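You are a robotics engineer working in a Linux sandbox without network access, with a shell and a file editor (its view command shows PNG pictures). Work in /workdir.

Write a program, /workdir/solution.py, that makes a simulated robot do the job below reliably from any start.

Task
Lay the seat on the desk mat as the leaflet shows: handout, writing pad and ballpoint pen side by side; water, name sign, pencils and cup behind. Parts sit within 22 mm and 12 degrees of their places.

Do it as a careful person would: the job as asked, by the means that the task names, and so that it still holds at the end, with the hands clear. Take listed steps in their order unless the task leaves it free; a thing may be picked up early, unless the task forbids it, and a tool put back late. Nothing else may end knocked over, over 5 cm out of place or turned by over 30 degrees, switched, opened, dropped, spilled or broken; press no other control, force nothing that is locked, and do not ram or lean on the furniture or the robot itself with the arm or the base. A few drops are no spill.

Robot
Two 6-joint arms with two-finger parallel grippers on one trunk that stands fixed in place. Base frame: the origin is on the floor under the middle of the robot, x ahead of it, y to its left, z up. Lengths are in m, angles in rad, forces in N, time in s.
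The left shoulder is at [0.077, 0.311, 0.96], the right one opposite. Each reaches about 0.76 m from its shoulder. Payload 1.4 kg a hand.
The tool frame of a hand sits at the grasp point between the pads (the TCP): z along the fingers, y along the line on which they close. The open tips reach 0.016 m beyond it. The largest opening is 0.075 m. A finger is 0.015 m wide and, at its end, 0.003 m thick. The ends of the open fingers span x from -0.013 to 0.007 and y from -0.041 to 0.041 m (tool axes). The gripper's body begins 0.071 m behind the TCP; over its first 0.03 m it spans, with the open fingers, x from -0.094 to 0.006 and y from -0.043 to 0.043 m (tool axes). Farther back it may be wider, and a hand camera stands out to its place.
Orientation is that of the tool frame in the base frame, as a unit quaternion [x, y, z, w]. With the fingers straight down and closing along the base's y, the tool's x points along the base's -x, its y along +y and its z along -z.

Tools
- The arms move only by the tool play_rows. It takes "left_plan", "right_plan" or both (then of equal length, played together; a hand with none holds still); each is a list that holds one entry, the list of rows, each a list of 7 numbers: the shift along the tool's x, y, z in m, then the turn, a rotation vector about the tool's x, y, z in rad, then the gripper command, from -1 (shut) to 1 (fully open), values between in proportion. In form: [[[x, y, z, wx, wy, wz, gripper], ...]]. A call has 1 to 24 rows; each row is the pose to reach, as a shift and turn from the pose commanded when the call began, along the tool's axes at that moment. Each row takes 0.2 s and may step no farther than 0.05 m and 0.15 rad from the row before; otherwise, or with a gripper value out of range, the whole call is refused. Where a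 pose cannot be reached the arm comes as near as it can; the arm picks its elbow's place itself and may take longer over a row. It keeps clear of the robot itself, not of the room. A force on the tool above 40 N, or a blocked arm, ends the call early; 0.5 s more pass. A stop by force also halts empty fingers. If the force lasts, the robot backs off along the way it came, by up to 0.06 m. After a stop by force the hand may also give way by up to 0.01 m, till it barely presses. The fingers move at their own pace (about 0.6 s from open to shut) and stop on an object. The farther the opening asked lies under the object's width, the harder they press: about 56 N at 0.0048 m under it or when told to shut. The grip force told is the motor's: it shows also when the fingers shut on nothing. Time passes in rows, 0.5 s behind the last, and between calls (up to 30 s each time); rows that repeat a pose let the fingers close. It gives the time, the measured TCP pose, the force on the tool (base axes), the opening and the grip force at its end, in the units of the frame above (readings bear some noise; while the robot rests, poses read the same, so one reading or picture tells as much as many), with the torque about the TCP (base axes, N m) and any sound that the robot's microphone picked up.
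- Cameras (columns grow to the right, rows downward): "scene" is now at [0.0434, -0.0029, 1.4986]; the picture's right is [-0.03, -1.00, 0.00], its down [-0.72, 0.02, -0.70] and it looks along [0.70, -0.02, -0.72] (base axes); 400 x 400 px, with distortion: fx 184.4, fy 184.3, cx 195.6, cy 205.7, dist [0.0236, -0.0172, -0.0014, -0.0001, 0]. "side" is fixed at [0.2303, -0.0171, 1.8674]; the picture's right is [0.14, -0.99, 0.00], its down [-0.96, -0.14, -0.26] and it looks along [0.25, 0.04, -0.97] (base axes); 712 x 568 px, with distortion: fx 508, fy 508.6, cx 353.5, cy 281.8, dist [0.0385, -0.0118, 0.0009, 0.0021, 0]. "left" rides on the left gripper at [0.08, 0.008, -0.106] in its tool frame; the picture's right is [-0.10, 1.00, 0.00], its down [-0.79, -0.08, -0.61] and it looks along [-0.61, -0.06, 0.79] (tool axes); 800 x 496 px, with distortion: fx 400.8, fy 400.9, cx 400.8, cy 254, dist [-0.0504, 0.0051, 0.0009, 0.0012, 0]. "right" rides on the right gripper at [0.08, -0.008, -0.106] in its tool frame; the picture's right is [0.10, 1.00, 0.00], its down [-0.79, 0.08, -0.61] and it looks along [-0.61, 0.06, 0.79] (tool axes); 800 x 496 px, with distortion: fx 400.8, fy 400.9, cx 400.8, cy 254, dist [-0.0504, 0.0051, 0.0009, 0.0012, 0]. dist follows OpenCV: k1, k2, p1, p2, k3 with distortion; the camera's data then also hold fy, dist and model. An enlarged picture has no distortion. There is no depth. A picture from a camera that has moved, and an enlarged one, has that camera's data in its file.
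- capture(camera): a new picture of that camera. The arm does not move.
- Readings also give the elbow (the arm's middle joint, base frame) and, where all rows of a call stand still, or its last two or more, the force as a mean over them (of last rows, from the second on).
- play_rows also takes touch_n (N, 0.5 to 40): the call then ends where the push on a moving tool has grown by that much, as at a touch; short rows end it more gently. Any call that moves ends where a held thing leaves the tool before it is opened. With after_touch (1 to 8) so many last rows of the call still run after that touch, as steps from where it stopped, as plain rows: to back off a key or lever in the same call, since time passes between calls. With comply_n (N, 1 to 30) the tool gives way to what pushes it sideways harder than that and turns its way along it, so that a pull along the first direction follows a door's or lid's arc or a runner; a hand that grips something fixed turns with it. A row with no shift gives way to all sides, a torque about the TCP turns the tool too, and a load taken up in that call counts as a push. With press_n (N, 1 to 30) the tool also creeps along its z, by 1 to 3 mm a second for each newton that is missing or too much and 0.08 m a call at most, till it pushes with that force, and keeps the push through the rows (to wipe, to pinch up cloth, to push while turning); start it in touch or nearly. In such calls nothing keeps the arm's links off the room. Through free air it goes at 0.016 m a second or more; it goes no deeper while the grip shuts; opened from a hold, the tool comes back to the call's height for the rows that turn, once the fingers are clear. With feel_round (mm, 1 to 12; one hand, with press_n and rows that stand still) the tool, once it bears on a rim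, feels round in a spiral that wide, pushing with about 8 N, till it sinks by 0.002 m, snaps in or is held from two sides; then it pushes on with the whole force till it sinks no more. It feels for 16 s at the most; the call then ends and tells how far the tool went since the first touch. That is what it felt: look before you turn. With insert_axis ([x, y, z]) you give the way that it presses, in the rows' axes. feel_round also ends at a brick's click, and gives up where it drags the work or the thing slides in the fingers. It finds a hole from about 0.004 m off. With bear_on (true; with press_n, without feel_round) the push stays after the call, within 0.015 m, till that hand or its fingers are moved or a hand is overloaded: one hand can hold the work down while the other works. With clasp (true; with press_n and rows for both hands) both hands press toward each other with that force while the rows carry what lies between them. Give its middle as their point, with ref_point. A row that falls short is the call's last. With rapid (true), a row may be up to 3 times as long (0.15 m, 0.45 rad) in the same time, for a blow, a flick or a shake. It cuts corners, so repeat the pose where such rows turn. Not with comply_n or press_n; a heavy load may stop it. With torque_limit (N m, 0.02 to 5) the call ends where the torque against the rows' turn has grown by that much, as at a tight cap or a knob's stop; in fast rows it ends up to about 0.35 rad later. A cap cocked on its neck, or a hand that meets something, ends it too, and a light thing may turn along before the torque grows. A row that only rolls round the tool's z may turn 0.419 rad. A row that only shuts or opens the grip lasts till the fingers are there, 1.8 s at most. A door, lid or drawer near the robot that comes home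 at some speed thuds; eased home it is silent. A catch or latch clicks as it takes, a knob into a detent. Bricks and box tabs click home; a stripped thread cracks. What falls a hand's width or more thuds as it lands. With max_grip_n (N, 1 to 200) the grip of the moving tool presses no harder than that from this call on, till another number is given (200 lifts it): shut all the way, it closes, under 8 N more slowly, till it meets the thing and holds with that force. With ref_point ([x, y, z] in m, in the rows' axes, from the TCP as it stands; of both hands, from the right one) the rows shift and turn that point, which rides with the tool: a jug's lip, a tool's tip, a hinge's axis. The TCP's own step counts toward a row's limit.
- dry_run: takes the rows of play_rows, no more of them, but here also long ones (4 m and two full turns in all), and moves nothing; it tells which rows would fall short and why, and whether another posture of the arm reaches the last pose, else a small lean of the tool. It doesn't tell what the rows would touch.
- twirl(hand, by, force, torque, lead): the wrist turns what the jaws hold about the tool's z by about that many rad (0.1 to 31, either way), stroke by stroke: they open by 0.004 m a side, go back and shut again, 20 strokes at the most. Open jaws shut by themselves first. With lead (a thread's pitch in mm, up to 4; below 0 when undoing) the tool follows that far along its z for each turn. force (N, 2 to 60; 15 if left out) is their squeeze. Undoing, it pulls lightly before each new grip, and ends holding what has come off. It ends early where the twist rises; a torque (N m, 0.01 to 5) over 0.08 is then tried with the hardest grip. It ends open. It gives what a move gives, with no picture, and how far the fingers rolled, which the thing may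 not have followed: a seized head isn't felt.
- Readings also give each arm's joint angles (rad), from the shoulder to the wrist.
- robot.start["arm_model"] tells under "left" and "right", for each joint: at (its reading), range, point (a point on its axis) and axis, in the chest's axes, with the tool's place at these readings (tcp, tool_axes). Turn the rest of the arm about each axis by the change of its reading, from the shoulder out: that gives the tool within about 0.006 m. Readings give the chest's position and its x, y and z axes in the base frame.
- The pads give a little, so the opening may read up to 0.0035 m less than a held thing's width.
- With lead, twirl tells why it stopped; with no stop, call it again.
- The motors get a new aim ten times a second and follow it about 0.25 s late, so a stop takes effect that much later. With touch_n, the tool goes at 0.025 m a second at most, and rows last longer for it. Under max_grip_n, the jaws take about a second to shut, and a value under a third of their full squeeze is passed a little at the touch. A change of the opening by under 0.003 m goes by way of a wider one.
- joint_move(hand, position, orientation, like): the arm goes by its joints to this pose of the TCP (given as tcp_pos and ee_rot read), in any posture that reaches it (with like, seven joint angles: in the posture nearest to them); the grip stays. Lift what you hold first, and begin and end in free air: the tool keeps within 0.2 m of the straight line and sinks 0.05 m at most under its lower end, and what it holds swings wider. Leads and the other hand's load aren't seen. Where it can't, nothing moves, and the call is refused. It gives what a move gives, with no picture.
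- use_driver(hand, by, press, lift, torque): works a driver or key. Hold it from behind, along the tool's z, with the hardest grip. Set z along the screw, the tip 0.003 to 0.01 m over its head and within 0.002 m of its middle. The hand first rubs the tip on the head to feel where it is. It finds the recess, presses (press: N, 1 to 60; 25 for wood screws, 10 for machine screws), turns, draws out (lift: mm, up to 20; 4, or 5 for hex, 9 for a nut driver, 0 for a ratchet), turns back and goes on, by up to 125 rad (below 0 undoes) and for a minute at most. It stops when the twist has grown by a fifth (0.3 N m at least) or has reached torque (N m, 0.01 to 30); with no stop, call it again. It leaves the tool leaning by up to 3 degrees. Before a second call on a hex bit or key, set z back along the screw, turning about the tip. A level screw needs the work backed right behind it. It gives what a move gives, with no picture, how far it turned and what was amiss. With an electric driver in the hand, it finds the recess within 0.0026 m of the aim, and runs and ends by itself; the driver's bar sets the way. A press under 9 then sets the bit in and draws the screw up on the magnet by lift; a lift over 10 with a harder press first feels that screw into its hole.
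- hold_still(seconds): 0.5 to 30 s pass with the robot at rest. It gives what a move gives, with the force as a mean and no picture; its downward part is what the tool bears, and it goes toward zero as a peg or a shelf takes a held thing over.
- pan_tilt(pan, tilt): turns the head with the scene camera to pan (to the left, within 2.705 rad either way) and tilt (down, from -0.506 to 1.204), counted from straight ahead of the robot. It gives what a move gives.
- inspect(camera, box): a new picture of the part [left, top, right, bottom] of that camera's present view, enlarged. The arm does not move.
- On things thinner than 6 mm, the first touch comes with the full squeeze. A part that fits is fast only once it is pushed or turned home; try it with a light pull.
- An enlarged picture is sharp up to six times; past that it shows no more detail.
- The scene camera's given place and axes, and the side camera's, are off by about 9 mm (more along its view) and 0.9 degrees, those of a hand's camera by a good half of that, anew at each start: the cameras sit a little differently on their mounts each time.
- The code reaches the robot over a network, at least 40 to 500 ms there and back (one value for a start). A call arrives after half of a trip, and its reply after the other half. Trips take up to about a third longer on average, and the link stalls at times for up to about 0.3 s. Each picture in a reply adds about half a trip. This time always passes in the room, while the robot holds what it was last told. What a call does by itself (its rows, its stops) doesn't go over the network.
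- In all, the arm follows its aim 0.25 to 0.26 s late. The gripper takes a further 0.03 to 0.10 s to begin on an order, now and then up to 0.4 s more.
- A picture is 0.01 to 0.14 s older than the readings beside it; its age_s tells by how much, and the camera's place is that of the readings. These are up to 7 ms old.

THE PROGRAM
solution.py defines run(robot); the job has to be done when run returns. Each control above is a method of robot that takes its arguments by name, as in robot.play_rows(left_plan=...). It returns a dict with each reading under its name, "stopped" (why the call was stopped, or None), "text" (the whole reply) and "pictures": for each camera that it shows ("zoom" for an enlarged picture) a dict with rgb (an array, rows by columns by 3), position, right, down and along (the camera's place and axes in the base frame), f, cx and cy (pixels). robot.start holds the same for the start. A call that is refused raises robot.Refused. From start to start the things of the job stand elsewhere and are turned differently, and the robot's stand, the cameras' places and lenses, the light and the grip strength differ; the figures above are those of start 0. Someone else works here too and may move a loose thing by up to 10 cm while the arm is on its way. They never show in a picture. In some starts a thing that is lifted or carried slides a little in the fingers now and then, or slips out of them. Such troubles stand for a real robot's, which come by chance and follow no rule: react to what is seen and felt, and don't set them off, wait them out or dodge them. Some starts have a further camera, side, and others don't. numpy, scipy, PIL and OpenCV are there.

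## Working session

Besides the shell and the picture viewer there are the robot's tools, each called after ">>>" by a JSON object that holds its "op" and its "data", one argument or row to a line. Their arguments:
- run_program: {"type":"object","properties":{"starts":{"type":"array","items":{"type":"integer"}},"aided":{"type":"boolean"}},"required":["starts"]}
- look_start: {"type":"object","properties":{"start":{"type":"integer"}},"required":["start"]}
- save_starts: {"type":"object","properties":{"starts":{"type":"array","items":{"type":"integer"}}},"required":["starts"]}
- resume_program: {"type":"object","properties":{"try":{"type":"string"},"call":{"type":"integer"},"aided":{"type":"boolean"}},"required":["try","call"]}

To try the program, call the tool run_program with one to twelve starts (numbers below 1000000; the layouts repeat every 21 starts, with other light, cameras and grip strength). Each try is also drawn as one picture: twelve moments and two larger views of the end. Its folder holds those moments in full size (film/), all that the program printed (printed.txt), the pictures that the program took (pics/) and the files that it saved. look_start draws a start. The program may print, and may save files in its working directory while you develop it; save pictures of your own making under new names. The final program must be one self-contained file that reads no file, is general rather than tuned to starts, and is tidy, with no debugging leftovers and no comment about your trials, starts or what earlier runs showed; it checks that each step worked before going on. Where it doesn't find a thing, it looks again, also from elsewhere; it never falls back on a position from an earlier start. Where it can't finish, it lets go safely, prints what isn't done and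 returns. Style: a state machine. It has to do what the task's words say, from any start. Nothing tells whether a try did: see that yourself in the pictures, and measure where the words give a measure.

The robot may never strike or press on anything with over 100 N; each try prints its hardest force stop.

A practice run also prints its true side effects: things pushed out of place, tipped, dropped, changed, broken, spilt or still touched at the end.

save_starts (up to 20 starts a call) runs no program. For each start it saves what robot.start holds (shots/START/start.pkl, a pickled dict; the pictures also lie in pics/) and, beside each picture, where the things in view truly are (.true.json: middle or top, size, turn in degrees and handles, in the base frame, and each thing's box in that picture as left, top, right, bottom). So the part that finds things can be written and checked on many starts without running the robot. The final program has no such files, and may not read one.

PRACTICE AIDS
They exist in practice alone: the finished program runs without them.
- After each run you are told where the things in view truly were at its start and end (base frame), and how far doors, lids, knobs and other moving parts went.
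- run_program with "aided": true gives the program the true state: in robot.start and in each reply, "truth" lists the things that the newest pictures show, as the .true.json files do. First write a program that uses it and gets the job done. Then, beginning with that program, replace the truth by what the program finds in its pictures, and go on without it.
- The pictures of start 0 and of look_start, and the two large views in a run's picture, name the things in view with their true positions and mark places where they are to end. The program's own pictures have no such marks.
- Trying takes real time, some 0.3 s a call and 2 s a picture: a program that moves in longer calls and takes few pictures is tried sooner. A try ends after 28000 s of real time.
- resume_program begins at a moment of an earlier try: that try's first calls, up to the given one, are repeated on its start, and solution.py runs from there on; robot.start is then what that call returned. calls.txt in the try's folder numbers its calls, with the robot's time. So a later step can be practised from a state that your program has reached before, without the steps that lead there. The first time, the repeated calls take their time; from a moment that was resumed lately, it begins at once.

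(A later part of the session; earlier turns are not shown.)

View /workdir/pics/a.png

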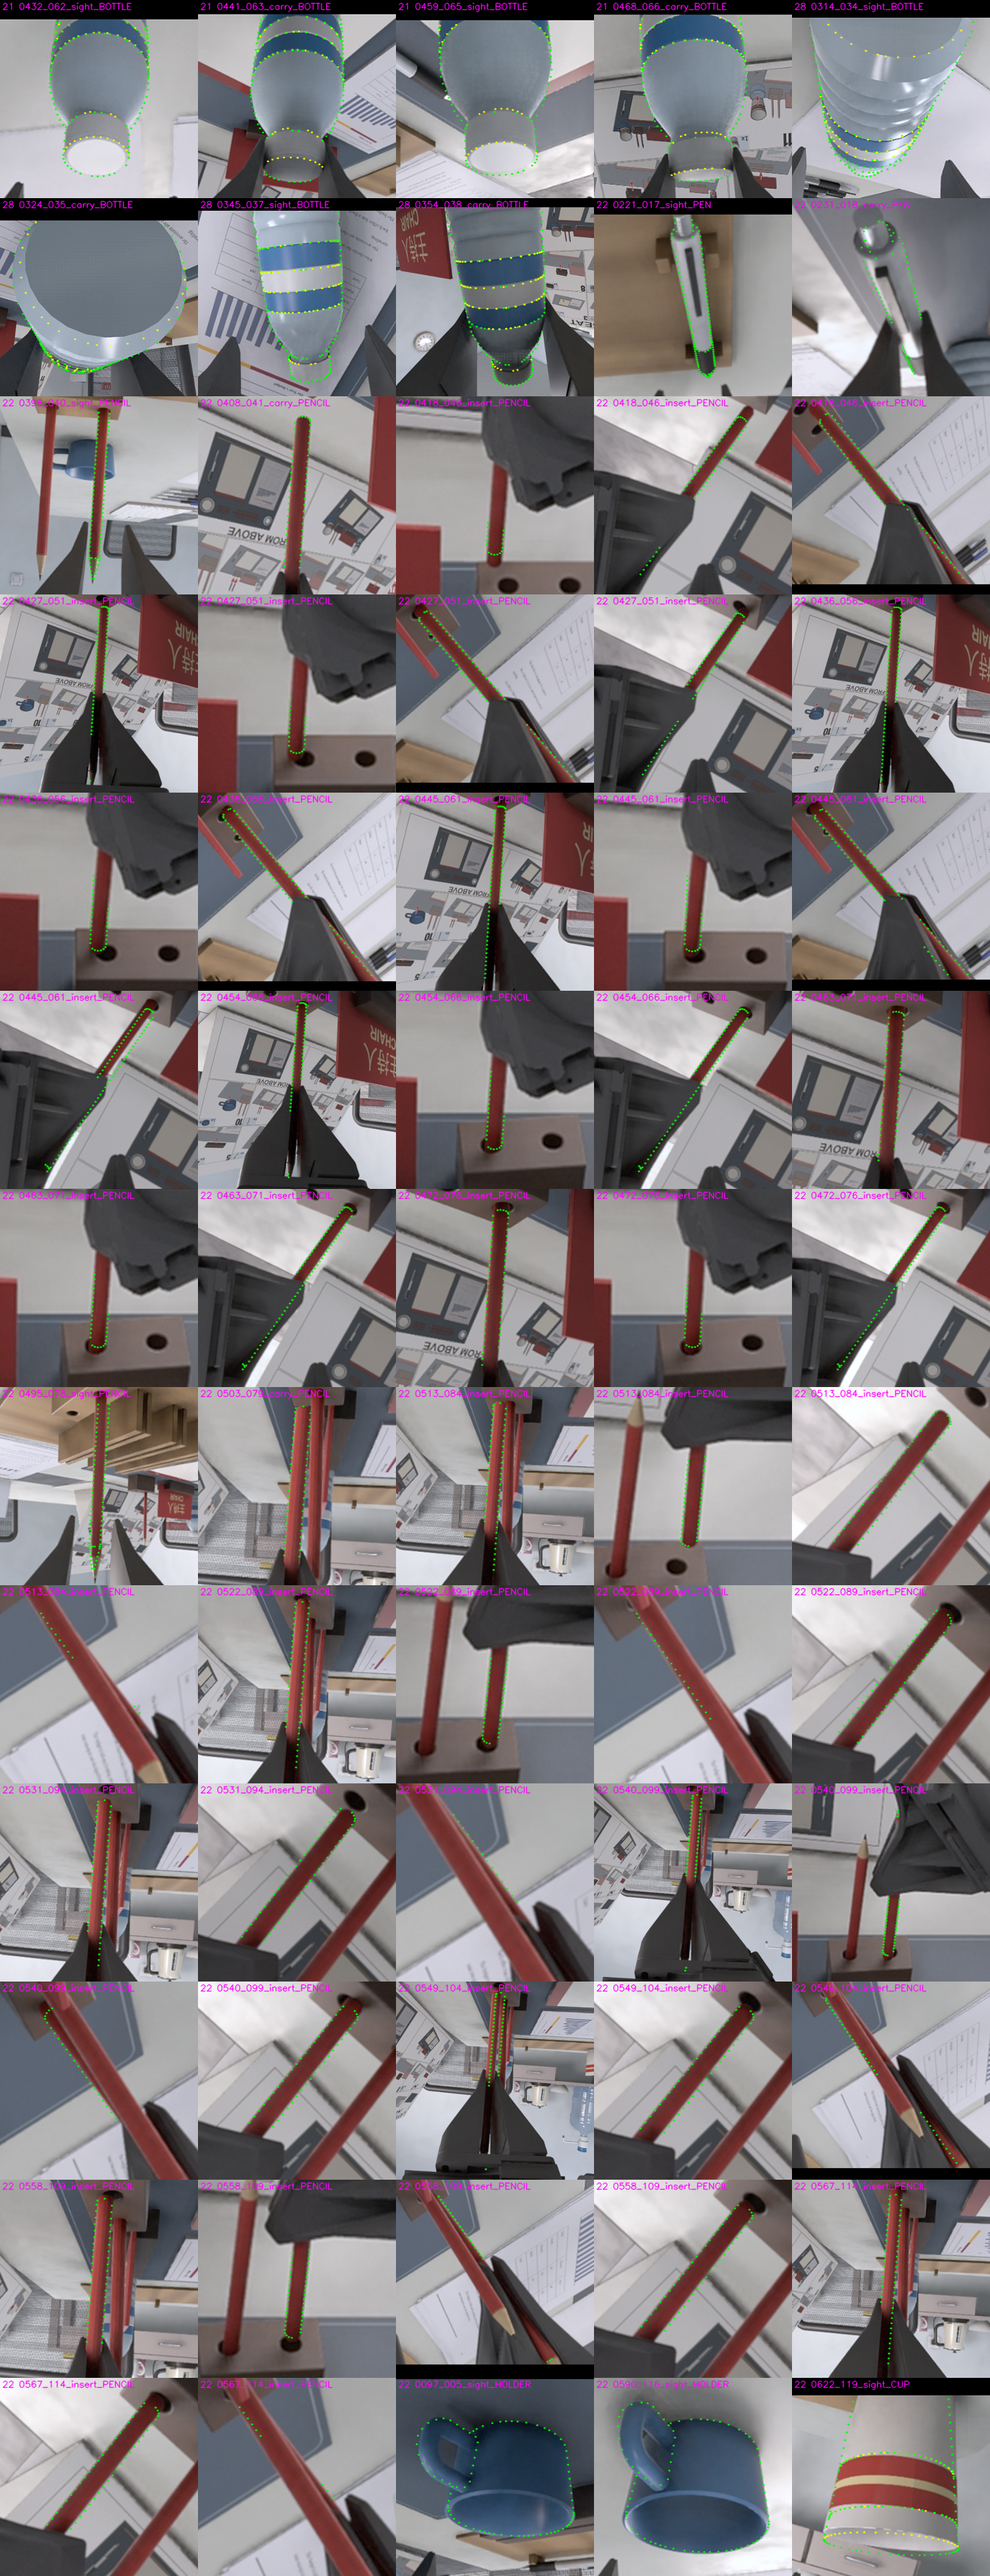

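```bash
cd /workdir && wc -l src/*.py && cat dev/build.sh && cat src/10_base.py src/20_shapes.py
```

```text
  152 src/10_base.py
  100 src/20_shapes.py
  301 src/30_vision.py
  184 src/40_arm.py
  122 src/50_eyes.py
  263 src/60_things.py
  381 src/70_planner.py
  294 src/80_job.py
 1797 total
#!/bin/sh
# usage: dev/build.sh [final]
cd /workdir
python - "$@" <<'P'
import glob,sys
parts=[open(f).read().strip('\n') for f in sorted(glob.glob('src/*.py'))]
if 'final' not in sys.argv: parts+=[open(f).read() for f in ['dev/debug.py']+sys.argv[1:]]
open('solution.py','w').write('\n\n\n'.join(parts)+'\n'); compile(open('solution.py').read(),'solution.py','exec')
P
"""Lay a conference seat on the desk mat, in the order of the leaflet.

The world frame is the mat's: origin on the table under its middle, x away from
the robot, y to the left, z up. Lengths are in metres unless they are scaled by MM.
"""
import copy
import itertools
from dataclasses import dataclass, replace
from enum import Enum, auto

import cv2
import numpy as np
from scipy.ndimage import maximum_filter1d, uniform_filter1d
from scipy.optimize import least_squares
from scipy.sparse.csgraph import dijkstra
from scipy.spatial import ConvexHull
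from scipy.spatial.transform import Rotation

MM = 0.001
DEG = np.pi / 180
UP = np.array([0.0, 0.0, 1.0])


# ---------------------------------------------------------------- rigid geometry

def pose(position=(0, 0, 0), rotation=np.eye(3)):
    position, rotation = np.asarray(position, float), np.asarray(rotation, float)
    T = np.zeros(np.broadcast_shapes(position.shape[:-1], rotation.shape[:-2]) + (4, 4))
    T[..., :3, :3], T[..., :3, 3], T[..., 3, 3] = rotation, position, 1
    return T


def turn(axis, angle):
    """Rotation(s) about the axis 'x', 'y' or 'z', as poses."""
    k = "xyz".index(axis)
    i, j = (k + 1) % 3, (k + 2) % 3
    T = np.zeros(np.shape(angle) + (4, 4))
    T[..., k, k] = T[..., 3, 3] = 1
    T[..., i, i] = T[..., j, j] = np.cos(angle)
    T[..., j, i] = np.sin(angle)
    T[..., i, j] = -T[..., j, i]
    return T


def inv(T):
    R = np.swapaxes(T[..., :3, :3], -1, -2)
    return pose(-(R @ T[..., :3, 3:])[..., 0], R)


def from_twist(twist):
    twist = np.array(twist, float)
    return pose(twist[..., :3], Rotation.from_rotvec(twist[..., 3:]).as_matrix())


def to_twist(T):
    return np.concatenate([T[..., :3, 3], Rotation.from_matrix(T[..., :3, :3]).as_rotvec()], -1)


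def carry(T, points):
    """Points (n, 3) or one point, moved by the pose(s) T."""
    points = np.asarray(points, float)
    if points.ndim == 1:
        return T[..., :3, :3] @ points + T[..., :3, 3]
    return points @ np.swapaxes(T[..., :3, :3], -1, -2) + T[..., None, :3, 3]


def norm(v):
    return np.sqrt(np.sum(np.square(v), axis=-1))


def unit(v):
    return v / np.maximum(norm(v), 1e-12)[..., None]


def raised(T, height):
    return pose(np.multiply.outer(height, UP)) @ T


def yaw_of(T, axis=0):
    return np.arctan2(T[..., 1, axis], T[..., 0, axis])


def apart(A, B):
    """Distance and angle between poses."""
    twist = to_twist(inv(A) @ B)
    return norm(twist[..., :3]), norm(twist[..., 3:])


def between(A, B, fractions):
    return A @ from_twist(np.multiply.outer(fractions, to_twist(inv(A) @ B)))


def grid(*axes):
    return np.stack(np.meshgrid(*axes, indexing="ij"), -1).reshape(-1, len(axes))


class Solid:
    """A convex body, given by its corners."""

    def __init__(self, corners, colour=None, planes=None):
        self.corners, self.colour = np.asarray(corners, float), colour
        if planes is None:
            planes = np.unique(ConvexHull(self.corners).equations.round(6), axis=0)
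        self.planes = planes
        self.low, self.high = self.corners.min(0), self.corners.max(0)

    def at(self, T, grown=0.0):
        return Solid(carry(T, self.corners), self.colour, self.planes @ inv(T) - [0, 0, 0, grown])

    def distance(self, points):
        return (points @ self.planes[:, :3].T + self.planes[:, 3]).max(-1)

    def hides(self, points, eye):
        """Whether the body lies between each point and the eye."""
        here = points @ self.planes[:, :3].T + self.planes[:, 3] + 0.15 * MM
        there = self.planes[:, :3] @ eye + self.planes[:, 3]
        with np.errstate(divide="ignore", invalid="ignore"):
            cross = here / (here - there)
        enter = np.where(here > there, cross, 0).max(1, initial=0)
        leave = np.where(here < there, cross, 1).min(1, initial=1)
        return enter < leave


def box(x, y, z, colour=None):
    return Solid(grid(x, y, z) * MM, colour)


def ring(radius, z, sides=32):
    angles = np.arange(sides) * 2 * np.pi / sides
    radius = radius * 2 / (1 + np.cos(np.pi / sides))
    return np.stack([radius * np.cos(angles), radius * np.sin(angles), np.full(sides, z)], 1) * MM


def turned(profile, colour=None, sides=32):
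    """The convex body of revolution about z through the (radius, z) pairs."""
    return Solid(np.vstack([ring(r, z, sides) for r, z in profile]), colour)


def clearance(centres, radii, solids, limit=0.03):
    """Least distance, up to the limit, from each set of balls (..., n, 3) to the solids."""
    flat = centres.reshape(-1, 3)
    radii = np.broadcast_to(radii, centres.shape[:-1]).ravel()
    gap = np.full(len(flat), limit)
    low, high = flat.T - radii - limit, flat.T + radii + limit
    for solid in solids:
        near = np.flatnonzero((low[2] < solid.high[2]) & (low[1] < solid.high[1]) & (high[1] > solid.low[1]))
        near = near[(low[0, near] < solid.high[0]) & (high[0, near] > solid.low[0])]
        if len(near):
            gap[near] = np.minimum(gap[near], solid.distance(flat[near]) - radii[near])
    return gap.reshape(centres.shape[:-1]).min(-1)


# ---------------------------------------------------------------- what the things look like

# Ranges of brightness, red over green and blue over green: logarithms, relative to the table.
COLOURS = {
    "any": [(-9, 9), (-9, 9), (-9, 9)],
    "mat": [(-2.4, -0.35), (-0.35, 0.03), (0.0, 0.4)],
    "walnut": [(-2.1, -0.45), (0.09, 0.28), (-0.16, 0.02)],
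    "oak": [(-1.9, -0.05), (0.13, 0.29), (-0.36, -0.13)],
    "red": [(-1.6, -0.1), (0.42, 1.3), (-0.32, 0.08)],
    "wine": [(-1.6, -0.1), (0.2, 1.0), (-0.15, 0.12)],
    "blue": [(-1.7, -0.1), (-0.9, -0.28), (0.25, 0.52)],
    "water": [(-0.5, 0.3), (-0.15, -0.06), (0.06, 0.14)],
    "white": [(-0.6, 0.9), (-0.04, 0.06), (-0.02, 0.1)],
    "black": [(-2.6, -0.7), (-0.04, 0.08), (-0.07, 0.08)],
}
COLOUR_NAMES = list(COLOURS)
COLOUR_RANGES = np.array(list(COLOURS.values()), np.float32)


class Shape:
    """A thing's look (coloured convex skins, round holes) and its bulk (solids).

    Edge points carry the normals of their two faces, so that any view can tell
    which of them are outline and which are visible creases. The key colour is the one to search for.
    """

    def __init__(self, skins, solids=None, holes=(), spacing=4 * MM, creases=True, contrast=0.15, key=None):
        self.skins, self.solids, self.contrast = skins, solids or skins, contrast
        self.key = COLOUR_NAMES.index(key or skins[0].colour)
        self.corners = corners = np.vstack([skin.corners for skin in skins])
        self.middle = (corners.min(0) + corners.max(0)) / 2
        self.radius = norm(corners - self.middle).max()
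        edges, spots = [], []
        for skin in skins:
            hull = ConvexHull(skin.corners)
            colour = COLOUR_NAMES.index(skin.colour or "any")
            edges += [(*edge, colour) for edge in self._edge_points(hull, spacing, creases)]
            spots += [(spot, normal, colour) for spot, normal in self._face_points(hull, 1.5 * spacing)
                      if all(other.distance(spot + 0.1 * MM * normal) > 0 for other in skins)]
        for x, radius, z in holes:
            for point in ring(radius, z, 16):
                edges.append((point + [x * MM, 0, 0], unit(np.cross(UP, point)), UP, UP, True, 0))
        self.edge, self.tangent, self.face_a, self.face_b, self.sharp, self.edge_colour = map(np.array, zip(*edges))
        self.spot, self.spot_normal, self.spot_colour = map(np.array, zip(*spots))
        points = np.vstack([corners, self.edge, self.spot])
        self.cloud = points[np.unique(points // (20 * MM), axis=0, return_index=True)[1]]

    @staticmethod
    def _edge_points(hull, spacing, creases):
        rng = np.random.default_rng(0)
        for face, neighbours in enumerate(hull.neighbors):
            for corner, other in enumerate(neighbours):
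                a, b = hull.equations[[face, other], :3]
                if other > face and a @ b < 0.9999:
                    start, end = hull.points[np.delete(hull.simplices[face], corner)]
                    count = int(norm(end - start) / spacing + rng.random())
                    for t in (np.arange(count) + 0.5) / max(count, 1):
                        yield start + t * (end - start), unit(end - start), a, b, creases and a @ b < 0.6

    @staticmethod
    def _face_points(hull, spacing):
        corners = hull.points[hull.simplices]
        areas = np.cumsum(norm(np.cross(corners[:, 1] - corners[:, 0], corners[:, 2] - corners[:, 0])) / 2)
        faces = np.searchsorted(areas, np.arange(0, areas[-1], spacing ** 2))
        for face, weights in zip(faces, np.random.default_rng(0).dirichlet([1, 1, 1], len(faces))):
            yield weights @ corners[face], hull.equations[face, :3]


MAT = Shape([box((-165, 165), (-210, 210), (0, 3), "mat")], spacing=6 * MM, creases=False, contrast=0.6)
BOARD = Shape([box((-165, 165), (-60, 60), (0, 5), "oak")], spacing=6 * MM, creases=False)
BOARD.solids = BOARD.skins + [box((x - 5, x + 5), (27, 55), (5, 17)) for x in (35, 125)]
SORTER_SLOTS = {"handout": 80, "pad": 35, "plate": -10}
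SORTER_HOLES = [(-92, -70), (-56, -70)]
SORTER = Shape([box((-110, 110), (-100, 100), (0, 8), "oak"), box((-106, -42), (-82, -58), (8, 43), "oak")],
               spacing=5 * MM)
SORTER.solids = SORTER.skins + [box((-75, 75), (y - 11, y + 11), (8, 43)) for y in SORTER_SLOTS.values()]
HANDOUT = Shape([box((-105, 105), (-74, 74), (0, 4), "white")], spacing=6 * MM, creases=False)
PAD = Shape([box((-105, 105), (-74, 74), (0, 5.8), "white"), box((88, 105), (-74, 74), (5.8, 6), "wine")],
            [box((-105, 105), (-74, 74), (0, 6))], spacing=6 * MM, creases=False, key="wine")
PEN = Shape([turned([(3, 0), (3, 7)], "any", 16), turned([(5.3, 7), (5.3, 90)], "white", 16),
             turned([(5.8, 90), (5.8, 123)], "black", 16), turned([(4.6, 123), (0.8, 141)], "any", 16)],
            [turned([(5.5, 0), (5.5, 125), (1, 141)], sides=8)], spacing=3 * MM, creases=False, key="black")
FOOT = Shape([box((-60, 60), y, (0, 22), "walnut") for y in ((-18, -2.5), (2.5, 18))],
             [box((-60, 60), (-18, 18), (0, 22))])
PLATE = Shape([box((-80, 80), (-1.5, 1.5), (0, 80), "red")], creases=False)
BOTTLE = Shape([turned([(22, 0), (25, 4), (25, 46)], "water"), turned([(25.4, 46), (25.4, 59)], "blue"),
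                turned([(25.4, 59), (25.4, 70)], "white"), turned([(25.4, 70), (25.4, 82)], "blue"),
                turned([(25, 82), (25, 92), (20, 107), (12.5, 117)], "water"),
                turned([(15.2, 120), (15.2, 133.5)], "white")],
               [turned([(25.4, 0), (25.4, 94), (14, 117)], sides=16), turned([(15.2, 117), (15.2, 134)], sides=12)],
               key="blue")
BLOCK = Shape([box((-28, 28), (-15, 15), (0, 34), "walnut")], holes=[(-14, 5.3, 34), (14, 5.3, 34)], spacing=3 * MM)
PENCIL = Shape([turned([(3.6, 0), (3.6, 130)], "red", 16), turned([(3.6, 130), (0.4, 146)], "any", 16)],
               [turned([(3.6, 0), (3.6, 130), (0.4, 146)], sides=8)], spacing=3 * MM, creases=False)
HOLDER = Shape([turned([(28, 0), (33.2, 35.5), (32.2, 37.5)], "blue"),
                Solid([(x * MM, y * MM, z * MM) for y in (-3, 3) for x, z in
                       ((30, 8), (33, 33), (50, 33), (56, 29), (59, 21), (56, 13), (49, 8))], "blue")],
               creases=False)
CUP = Shape([turned([(24, 0), (29.3, 40)], "white"), turned([(29.3, 40), (32.4, 64)], "red"),
             turned([(32.4, 64), (34.4, 75.5)], "white")], [turned([(24, 0), (34.4, 76)])], key="red")
```

```bash
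cd /workdir && cat src/30_vision.py
```

```text
# ---------------------------------------------------------------- fitting shapes to pictures

TABLE_GREY = 150.0
BLACK_LEVEL = 12.0


def colour_match(pixels, colours):
    """How well (0 to 1) pixels of a View lie within the ranges of these colour numbers."""
    red, green, blue = np.moveaxis(pixels, -1, 0)
    ranges = COLOUR_RANGES[colours]
    miss = 0
    for k, (value, soft) in enumerate((((red + green + blue) / 3, 0.25), (red - green, 0.06), (blue - green, 0.06))):
        miss = np.maximum(miss, np.maximum(ranges[..., k, 0] - value, value - ranges[..., k, 1]) / soft)
    return np.nan_to_num(np.clip(1 - miss, 0, 1))


class View:
    """A picture with its camera's pose in the world; pixels are logarithms of the colour over the table's."""

    def __init__(self, picture, camera, table_colour=TABLE_GREY, blockers=()):
        balanced = picture["rgb"] * np.float32(TABLE_GREY / table_colour)
        self.image = np.log((balanced + BLACK_LEVEL) / (TABLE_GREY + BLACK_LEVEL)).astype(np.float32)
        self.camera, self.blockers = camera, list(blockers)
        self.focal = np.array([picture["f"], picture.get("fy", picture["f"])])
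        self.centre = np.array([picture["cx"], picture["cy"]]) - 0.5
        self.dist = np.array(picture.get("dist", np.zeros(5)), float)
        self.size = np.array(self.image.shape[1::-1])

    @property
    def eye(self):
        return self.camera[:3, 3]

    def project(self, points):
        local = (points - self.eye) @ self.camera[:3, :3]
        depth = np.maximum(local[..., 2], 1e-3)
        x, y = local[..., 0] / depth, local[..., 1] / depth
        if self.dist.any():
            k1, k2, p1, p2, k3 = self.dist
            x, y = np.clip(x, -4, 4), np.clip(y, -4, 4)
            r = np.minimum(x * x + y * y, 2.5)
            scale = 1 + r * (k1 + r * (k2 + r * k3))
            x, y = (x * scale + 2 * p1 * x * y + p2 * (r + 2 * x * x),
                    y * scale + 2 * p2 * x * y + p1 * (r + 2 * y * y))
        return np.stack([x, y], -1) * self.focal + self.centre

    def sample(self, pixels):
        """Colours at pixels (..., 2); NaN outside the picture."""
        flat = pixels.reshape(-1, 2).astype(np.float32)
        rows = np.pad(flat, ((0, 1024 - len(flat) % 1024), (0, 0))).reshape(-1, 1024, 2)
        values = cv2.remap(self.image, rows, None, cv2.INTER_LINEAR, borderValue=(np.nan,) * 3)
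        return values.reshape(-1, 3)[:len(flat)].reshape(pixels.shape[:-1] + (3,))

    def without(self, solids):
        """The view with these solids painted out."""
        covered = np.zeros(self.image.shape[:2], np.uint8)
        for solid in solids:
            corners = np.clip(self.project(solid.corners), -5000, 5000).astype(np.int32)
            cv2.fillConvexPoly(covered, cv2.convexHull(corners), 1)
        view = copy.copy(self)
        view.image = np.where(covered[..., None], np.float32(np.nan), self.image)
        return view

    def sees(self, points, solids=()):
        pixels = self.project(points)
        seen = np.all((pixels > 3) & (pixels < self.size - 4), axis=1)
        for solid in itertools.chain(self.blockers, solids):
            seen[seen] = ~solid.hides(points[seen], self.eye)
        return seen


class Outline:
    """The edge points of a shape that a view shows, and the picture's edges across them."""

    def __init__(self, shape, T, view, others):
        to_eye = carry(inv(T), view.eye) - shape.edge
        front_a, front_b = (np.sum(to_eye * face, 1) > 0 for face in (shape.face_a, shape.face_b))
        chosen = np.flatnonzero((front_a != front_b) | (front_a & shape.sharp))
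        for skin in shape.skins:
            chosen = chosen[~skin.hides(shape.edge[chosen], carry(inv(T), view.eye))]
        self.possible = len(chosen)
        chosen = chosen[view.sees(carry(T, shape.edge[chosen]), others)]
        self.view, self.local, self.contrast = view, shape.edge[chosen], shape.contrast
        self.rim = (front_a != front_b)[chosen]
        self.colour = np.where(self.rim, shape.edge_colour[chosen], 0)
        self.points = carry(T, self.local)
        self.pixels = view.project(self.points)
        self.scale = view.focal[0] / np.maximum((self.points - view.eye) @ view.camera[:3, 2], 0.02)
        self.along = unit(view.project(carry(T, self.local + 1e-4 * shape.tangent[chosen])) - self.pixels)
        outward = view.project(carry(T, self.local + 1e-4 * (shape.face_a + shape.face_b)[chosen])) - self.pixels
        normal = self.along[:, ::-1] * [1, -1]
        self.normal = normal * np.where(np.sum(normal * outward, 1) < 0, -1, 1)[:, None]

    def strength(self, reach):
        """Edge strength at the offsets -reach..reach (pixels), less where the colour inside is wrong."""
        steps = np.arange(-reach - 3, reach + 4)
        lines = self.pixels[:, None] + self.normal[:, None] * steps[:, None]
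        profile = sum(self.view.sample(lines + side * self.along[:, None]) for side in (-1.5, 0, 1.5)) / 3
        change = np.nan_to_num(norm(profile[:, 4:-2] - profile[:, 2:-4]))
        match = colour_match(profile, self.colour[:, None])
        inside = np.maximum(match[:, :-6], match[:, 1:-5])
        lasting = np.nan_to_num(norm(profile[:, 6:] - profile[:, :-6]))
        return np.minimum(change, 0.2 * change + lasting), 0.3 + inside * (0.7 - 0.3 * match[:, 6:])

    def slopes(self, frame):
        """Pixels that each point moves across its edge for a twist of the shape in this frame."""
        moved = carry(frame @ from_twist(1e-5 * np.eye(6)) @ inv(frame), self.points)
        return np.sum((self.view.project(moved) - self.pixels) * self.normal, -1).T / 1e-5

    def nearest_edges(self, width):
        """Offset (pixels) and contrast of the likeliest edge near each point."""
        width = np.maximum(width * self.scale, 1.5)
        reach = int(min(2 * width.max(), 30)) + 1
        change, fitting = self.strength(reach)
        before, peak, after = change[:, :-2], change[:, 1:-1], change[:, 2:]
        steps = np.arange(1 - reach, reach)
        merit = ((peak >= before) & (peak > after)) * peak / (peak + 2 * self.contrast) * fitting[:, 1:-1]
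        best = np.argmax(merit * np.exp(-0.5 * (steps / width[:, None]) ** 2), 1)
        at = np.arange(len(best)), best
        fine = 0.5 * (before[at] - after[at]) / np.minimum(before[at] - 2 * peak[at] + after[at], -1e-6)
        return steps[best] + np.clip(fine, -0.5, 0.5), np.where(merit[at] > 0, peak[at] * fitting[:, 1:-1][at], 0)


@dataclass
class Fit:
    pose: np.ndarray
    edges: float = 0.0      # share of the visible outline that lies on an edge of the picture
    colour: float = 0.0     # share of the visible surface that has the right colour
    seen: float = 0.0       # share of the edges that nothing hides
    information: np.ndarray = None

    @property
    def quality(self):
        return self.edges * np.sqrt(self.colour) * min(1.0, self.seen / 0.25)


def best_twist(outlines, frame, search):
    """The twist, on a grid within +-search, that lays the outlines on the most edges."""
    counts = np.where(search > 0, {1: 81, 2: 41, 3: 21}.get(np.count_nonzero(search), 11), 1)
    twists = grid(*[np.linspace(-half, half, count) for half, count in zip(search, counts)])
    score = 0
    for outline in outlines:
        slopes = outline.slopes(frame)
        travel = np.abs(slopes) * search
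        reach = int(min(travel.sum(1).max(), 150)) + 2
        change, fitting = outline.strength(reach)
        merit = change ** 2 / (change ** 2 + outline.contrast ** 2) * fitting * np.where(outline.rim, 1, 0.5)[:, None]
        blur = 2 * int(np.median(travel.max(1)) / counts.max() + 0.5) + 1
        merit = uniform_filter1d(maximum_filter1d(merit, blur, axis=1), blur + 2, axis=1)
        merit[:, [0, -1]] = 0
        some = np.arange(0, len(merit), len(merit) // 300 + 1)
        offsets = np.clip(np.rint(twists @ slopes[some].T).astype(int) + reach, 0, 2 * reach)
        score = score + merit[some, offsets].mean(1)
    return twists[np.argmax(score - 0.01 * norm(twists / np.maximum(search, 1e-9)) ** 2)]


def surface_match(shape, T, views, others):
    """How well the visible surface has its colours; each colour counts alike unless little of it shows."""
    shown, matched = np.zeros((2, len(COLOURS)))
    for view in views:
        facing = np.sum(unit(carry(inv(T), view.eye) - shape.spot) * shape.spot_normal, 1) - 0.2
        chosen = np.flatnonzero((facing > 0) & (shape.spot_colour > 0))
        chosen = chosen[view.sees(carry(T, shape.spot[chosen]), [skin.at(T) for skin in shape.skins] + others)]
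        colours = shape.spot_colour[chosen]
        match = colour_match(view.sample(view.project(carry(T, shape.spot[chosen]))), colours)
        np.add.at(shown, colours, facing[chosen])
        np.add.at(matched, colours, facing[chosen] * match)
    return float((np.sum(matched / (shown + 5)) + 0.05) / (np.sum(shown / (shown + 5)) + 0.1))


def fit_shape(shape, T, views, others, frame, search, sigma):
    """Fit a shape near pose T to the views' edges.

    search and sigma are twists in the given frame: how far to look, and how far the pose may give afterwards.
    """
    search, sigma = np.asarray(search, float), np.asarray(sigma, float)
    given = np.zeros(6)
    for width in ([None] if search.any() else []) + [2 * MM, 1.2 * MM, 0.7 * MM, 0.5 * MM]:
        outlines = [Outline(shape, T, view, others) for view in views]
        seen = max(len(outline.points) / max(outline.possible, 1) for outline in outlines)
        outlines = [outline for outline in outlines if outline.rim.sum() >= 8]
        if not outlines:
            return Fit(T)
        if width is None:
            step = best_twist(outlines, frame, search)
        else:
            slopes = np.vstack([outline.slopes(frame) for outline in outlines])
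            offset, contrast = np.hstack([outline.nearest_edges(width) for outline in outlines])
            scale = np.hstack([outline.scale for outline in outlines])
            step = np.zeros(6)
            for _ in range(5):
                miss = (offset - slopes @ step) / np.maximum(0.6 * width * scale, 0.6)
                weight = contrast ** 2 / (contrast ** 2 + 0.6 * shape.contrast ** 2) / (1 + miss ** 2) ** 2
                information = slopes.T * weight @ slopes
                step = np.linalg.solve(information + np.diag(sigma ** -2.0),
                                       slopes.T @ (weight * offset) - given / sigma ** 2)
            given += step
        T = frame @ from_twist(step) @ inv(frame) @ T
        frame = frame @ from_twist(step)
    on_edge = (np.abs(offset - slopes @ step) < np.maximum(0.8 * MM * scale, 1.2)) * np.clip(2 * contrast / shape.contrast, 0, 1)
    edges = on_edge[np.hstack([outline.rim for outline in outlines])].mean()
    return Fit(T, float(edges), surface_match(shape, T, views, others), seen, information)


def likely_poses(shape, attitude, yaws, view, lookalikes, area, count=6):
    """The poses on the table, in this attitude, at which the picture has the shape's colours and other ones round it."""
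    key = carry(attitude, shape.spot[shape.spot_colour == shape.key].mean(0))
    view = view.without(lookalikes)
    step = 12 * MM if shape.radius > 0.1 else 4 * MM
    seeds = grid(*[np.arange(low, high, step) for low, high in zip(*area[:, :2])], [key[2]])
    if len(seeds) * len(yaws) > 50000:
        seeds = seeds[colour_match(view.sample(view.project(seeds)), shape.key) > 0.7]
    seeds = seeds[view.sees(seeds)]
    if not len(seeds):
        return []
    seeds = seeds[::len(seeds) * len(yaws) // 50000 + 1]
    groups = [np.flatnonzero(shape.spot_colour == colour) for colour in set(shape.spot_colour) - {0}]
    groups = [group[::len(group) // 50 + 1] for group in groups]
    corners = carry(attitude, shape.corners)
    outward = unit(ring(1, 0, 24))
    sides = ConvexHull(corners[:, :2] - key[:2]).equations
    reach = ((7 * MM - sides[:, 2]) / np.maximum(outward[:, :2] @ sides[:, :2].T, 1e-9)).min(1)
    probes = [(carry(attitude, shape.spot[group]) - key, shape.spot_normal[group] @ attitude[:3, :3].T,
               shape.spot_colour[group], 1 / len(groups)) for group in groups]
    probes.append((outward * reach[:, None] - key[2] * UP, unit(outward * corners[:, 2].max() + 0.012 * UP),
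                   shape.key, -0.4))
    scores, to_eye = np.zeros((len(yaws), len(seeds))), unit(view.eye - seeds)
    for score, R in zip(scores, turn("z", yaws)):
        for points, normals, colours, weight in probes:
            facing = to_eye @ carry(R, normals).T > 0.2
            match = colour_match(view.sample(view.project(seeds[:, None] + carry(R, points))), colours)
            score += weight * np.sum(match * facing, 1) / np.maximum(facing.sum(1), 1)
    poses = []
    while len(poses) < count and scores.max() > 0.25:
        yaw, seed = np.unravel_index(scores.argmax(), scores.shape)
        poses.append(pose(seeds[seed]) @ turn("z", yaws[yaw]) @ pose(-key) @ attitude)
        scores[np.ix_(np.cos(yaws - yaws[yaw]) > 0.9, norm(seeds - seeds[seed]) < 0.014 + 0.1 * shape.radius)] = 0
    return poses


def mat_border(offset):
    """Points all round the mat, this far outside its edge."""
    half = MAT.skins[0].high
    t = np.linspace(-0.95, 0.95, 24)
    sides = [np.c_[np.full(24, s * (half[0] + offset)), t * half[1]] for s in (-1, 1)]
    sides += [np.c_[t * half[0], np.full(24, s * (half[1] + offset))] for s in (-1, 1)]
    return np.c_[np.vstack(sides), np.full(96, half[2])]


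def likeliest_mat(view, poses, offset):
    """The one of the poses at which the picture is dark inside the mat's edge and light outside."""
    inside, outside = (view.sample(view.project(carry(poses, mat_border(side * offset)))).mean(-1) for side in (-1, 1))
    return poses[np.argmax(np.nan_to_num(np.clip(outside - inside, -0.2, 0.6)).sum(1))]


def locate_camera(view, others, slack):
    """Correct the view's camera pose, which may be turned by up to slack, on the mat's edges."""
    plain = copy.copy(view)     # without the mat's thin light seam, which would pass for its edge
    opened = cv2.morphologyEx(np.nan_to_num(view.image, nan=9), cv2.MORPH_OPEN, np.ones((5, 5), np.uint8))
    plain.image = opened + 0 * view.image
    guess = np.eye(4)
    if slack > 2 * DEG:
        angles = np.arange(-slack, slack, 1.1 * DEG)
        twists = grid([0], [0], [0], angles, angles, angles)
        guess = likeliest_mat(view, view.camera @ from_twist(twists) @ inv(view.camera), 14 * MM)
    for search in ([0, 0, 0.012, 0.02, 0.02, 0.02], np.zeros(6)):
        fit = fit_shape(MAT, guess, [plain], others, view.camera, search, [0.008] * 3 + [0.02] * 3)
        guess = fit.pose
    view.camera = inv(fit.pose) @ view.camera
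    return fit


def table_colour(picture, camera):
    """The table's red, green and blue round the mat."""
    view = View(picture, camera)
    samples = view.sample(view.project(mat_border(15 * MM)))
    samples = samples[np.isfinite(samples[:, 0])]
    samples = samples[samples.mean(1) >= np.percentile(samples.mean(1), 30)]
    return np.exp(np.median(samples, 0)) * (TABLE_GREY + BLACK_LEVEL) - BLACK_LEVEL


def stated_camera(picture):
    axes = np.stack([picture["right"], picture["down"], picture["along"]], 1)
    return pose(picture["position"], Rotation.from_matrix(axes).as_matrix())


def stitch(tiles):
    """One picture from enlarged pictures of the same camera."""
    focal = tiles[0]["f"]
    boxes = np.array([(np.array([0, 0, *tile["rgb"].shape[1::-1]]) - [tile["cx"], tile["cy"]] * 2) * focal / tile["f"]
                      for tile in tiles])
    corner = boxes[:, :2].min(0)
    width, height = np.ceil(boxes[:, 2:].max(0) - corner).astype(int)
    whole = np.full((height, width, 3), np.nan, np.float32)
    for tile, place in zip(tiles, boxes):
        scale = focal / tile["f"]
        warp = np.c_[scale * np.eye(2), place[:2] - corner + (scale - 1) / 2]
        part = cv2.warpAffine(tile["rgb"].astype(np.float32), warp, (width, height), borderValue=(np.nan,) * 3)
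        np.copyto(whole, part, where=np.isfinite(part))
    return {"rgb": whole, "f": focal, "cx": -corner[0], "cy": -corner[1]}
```

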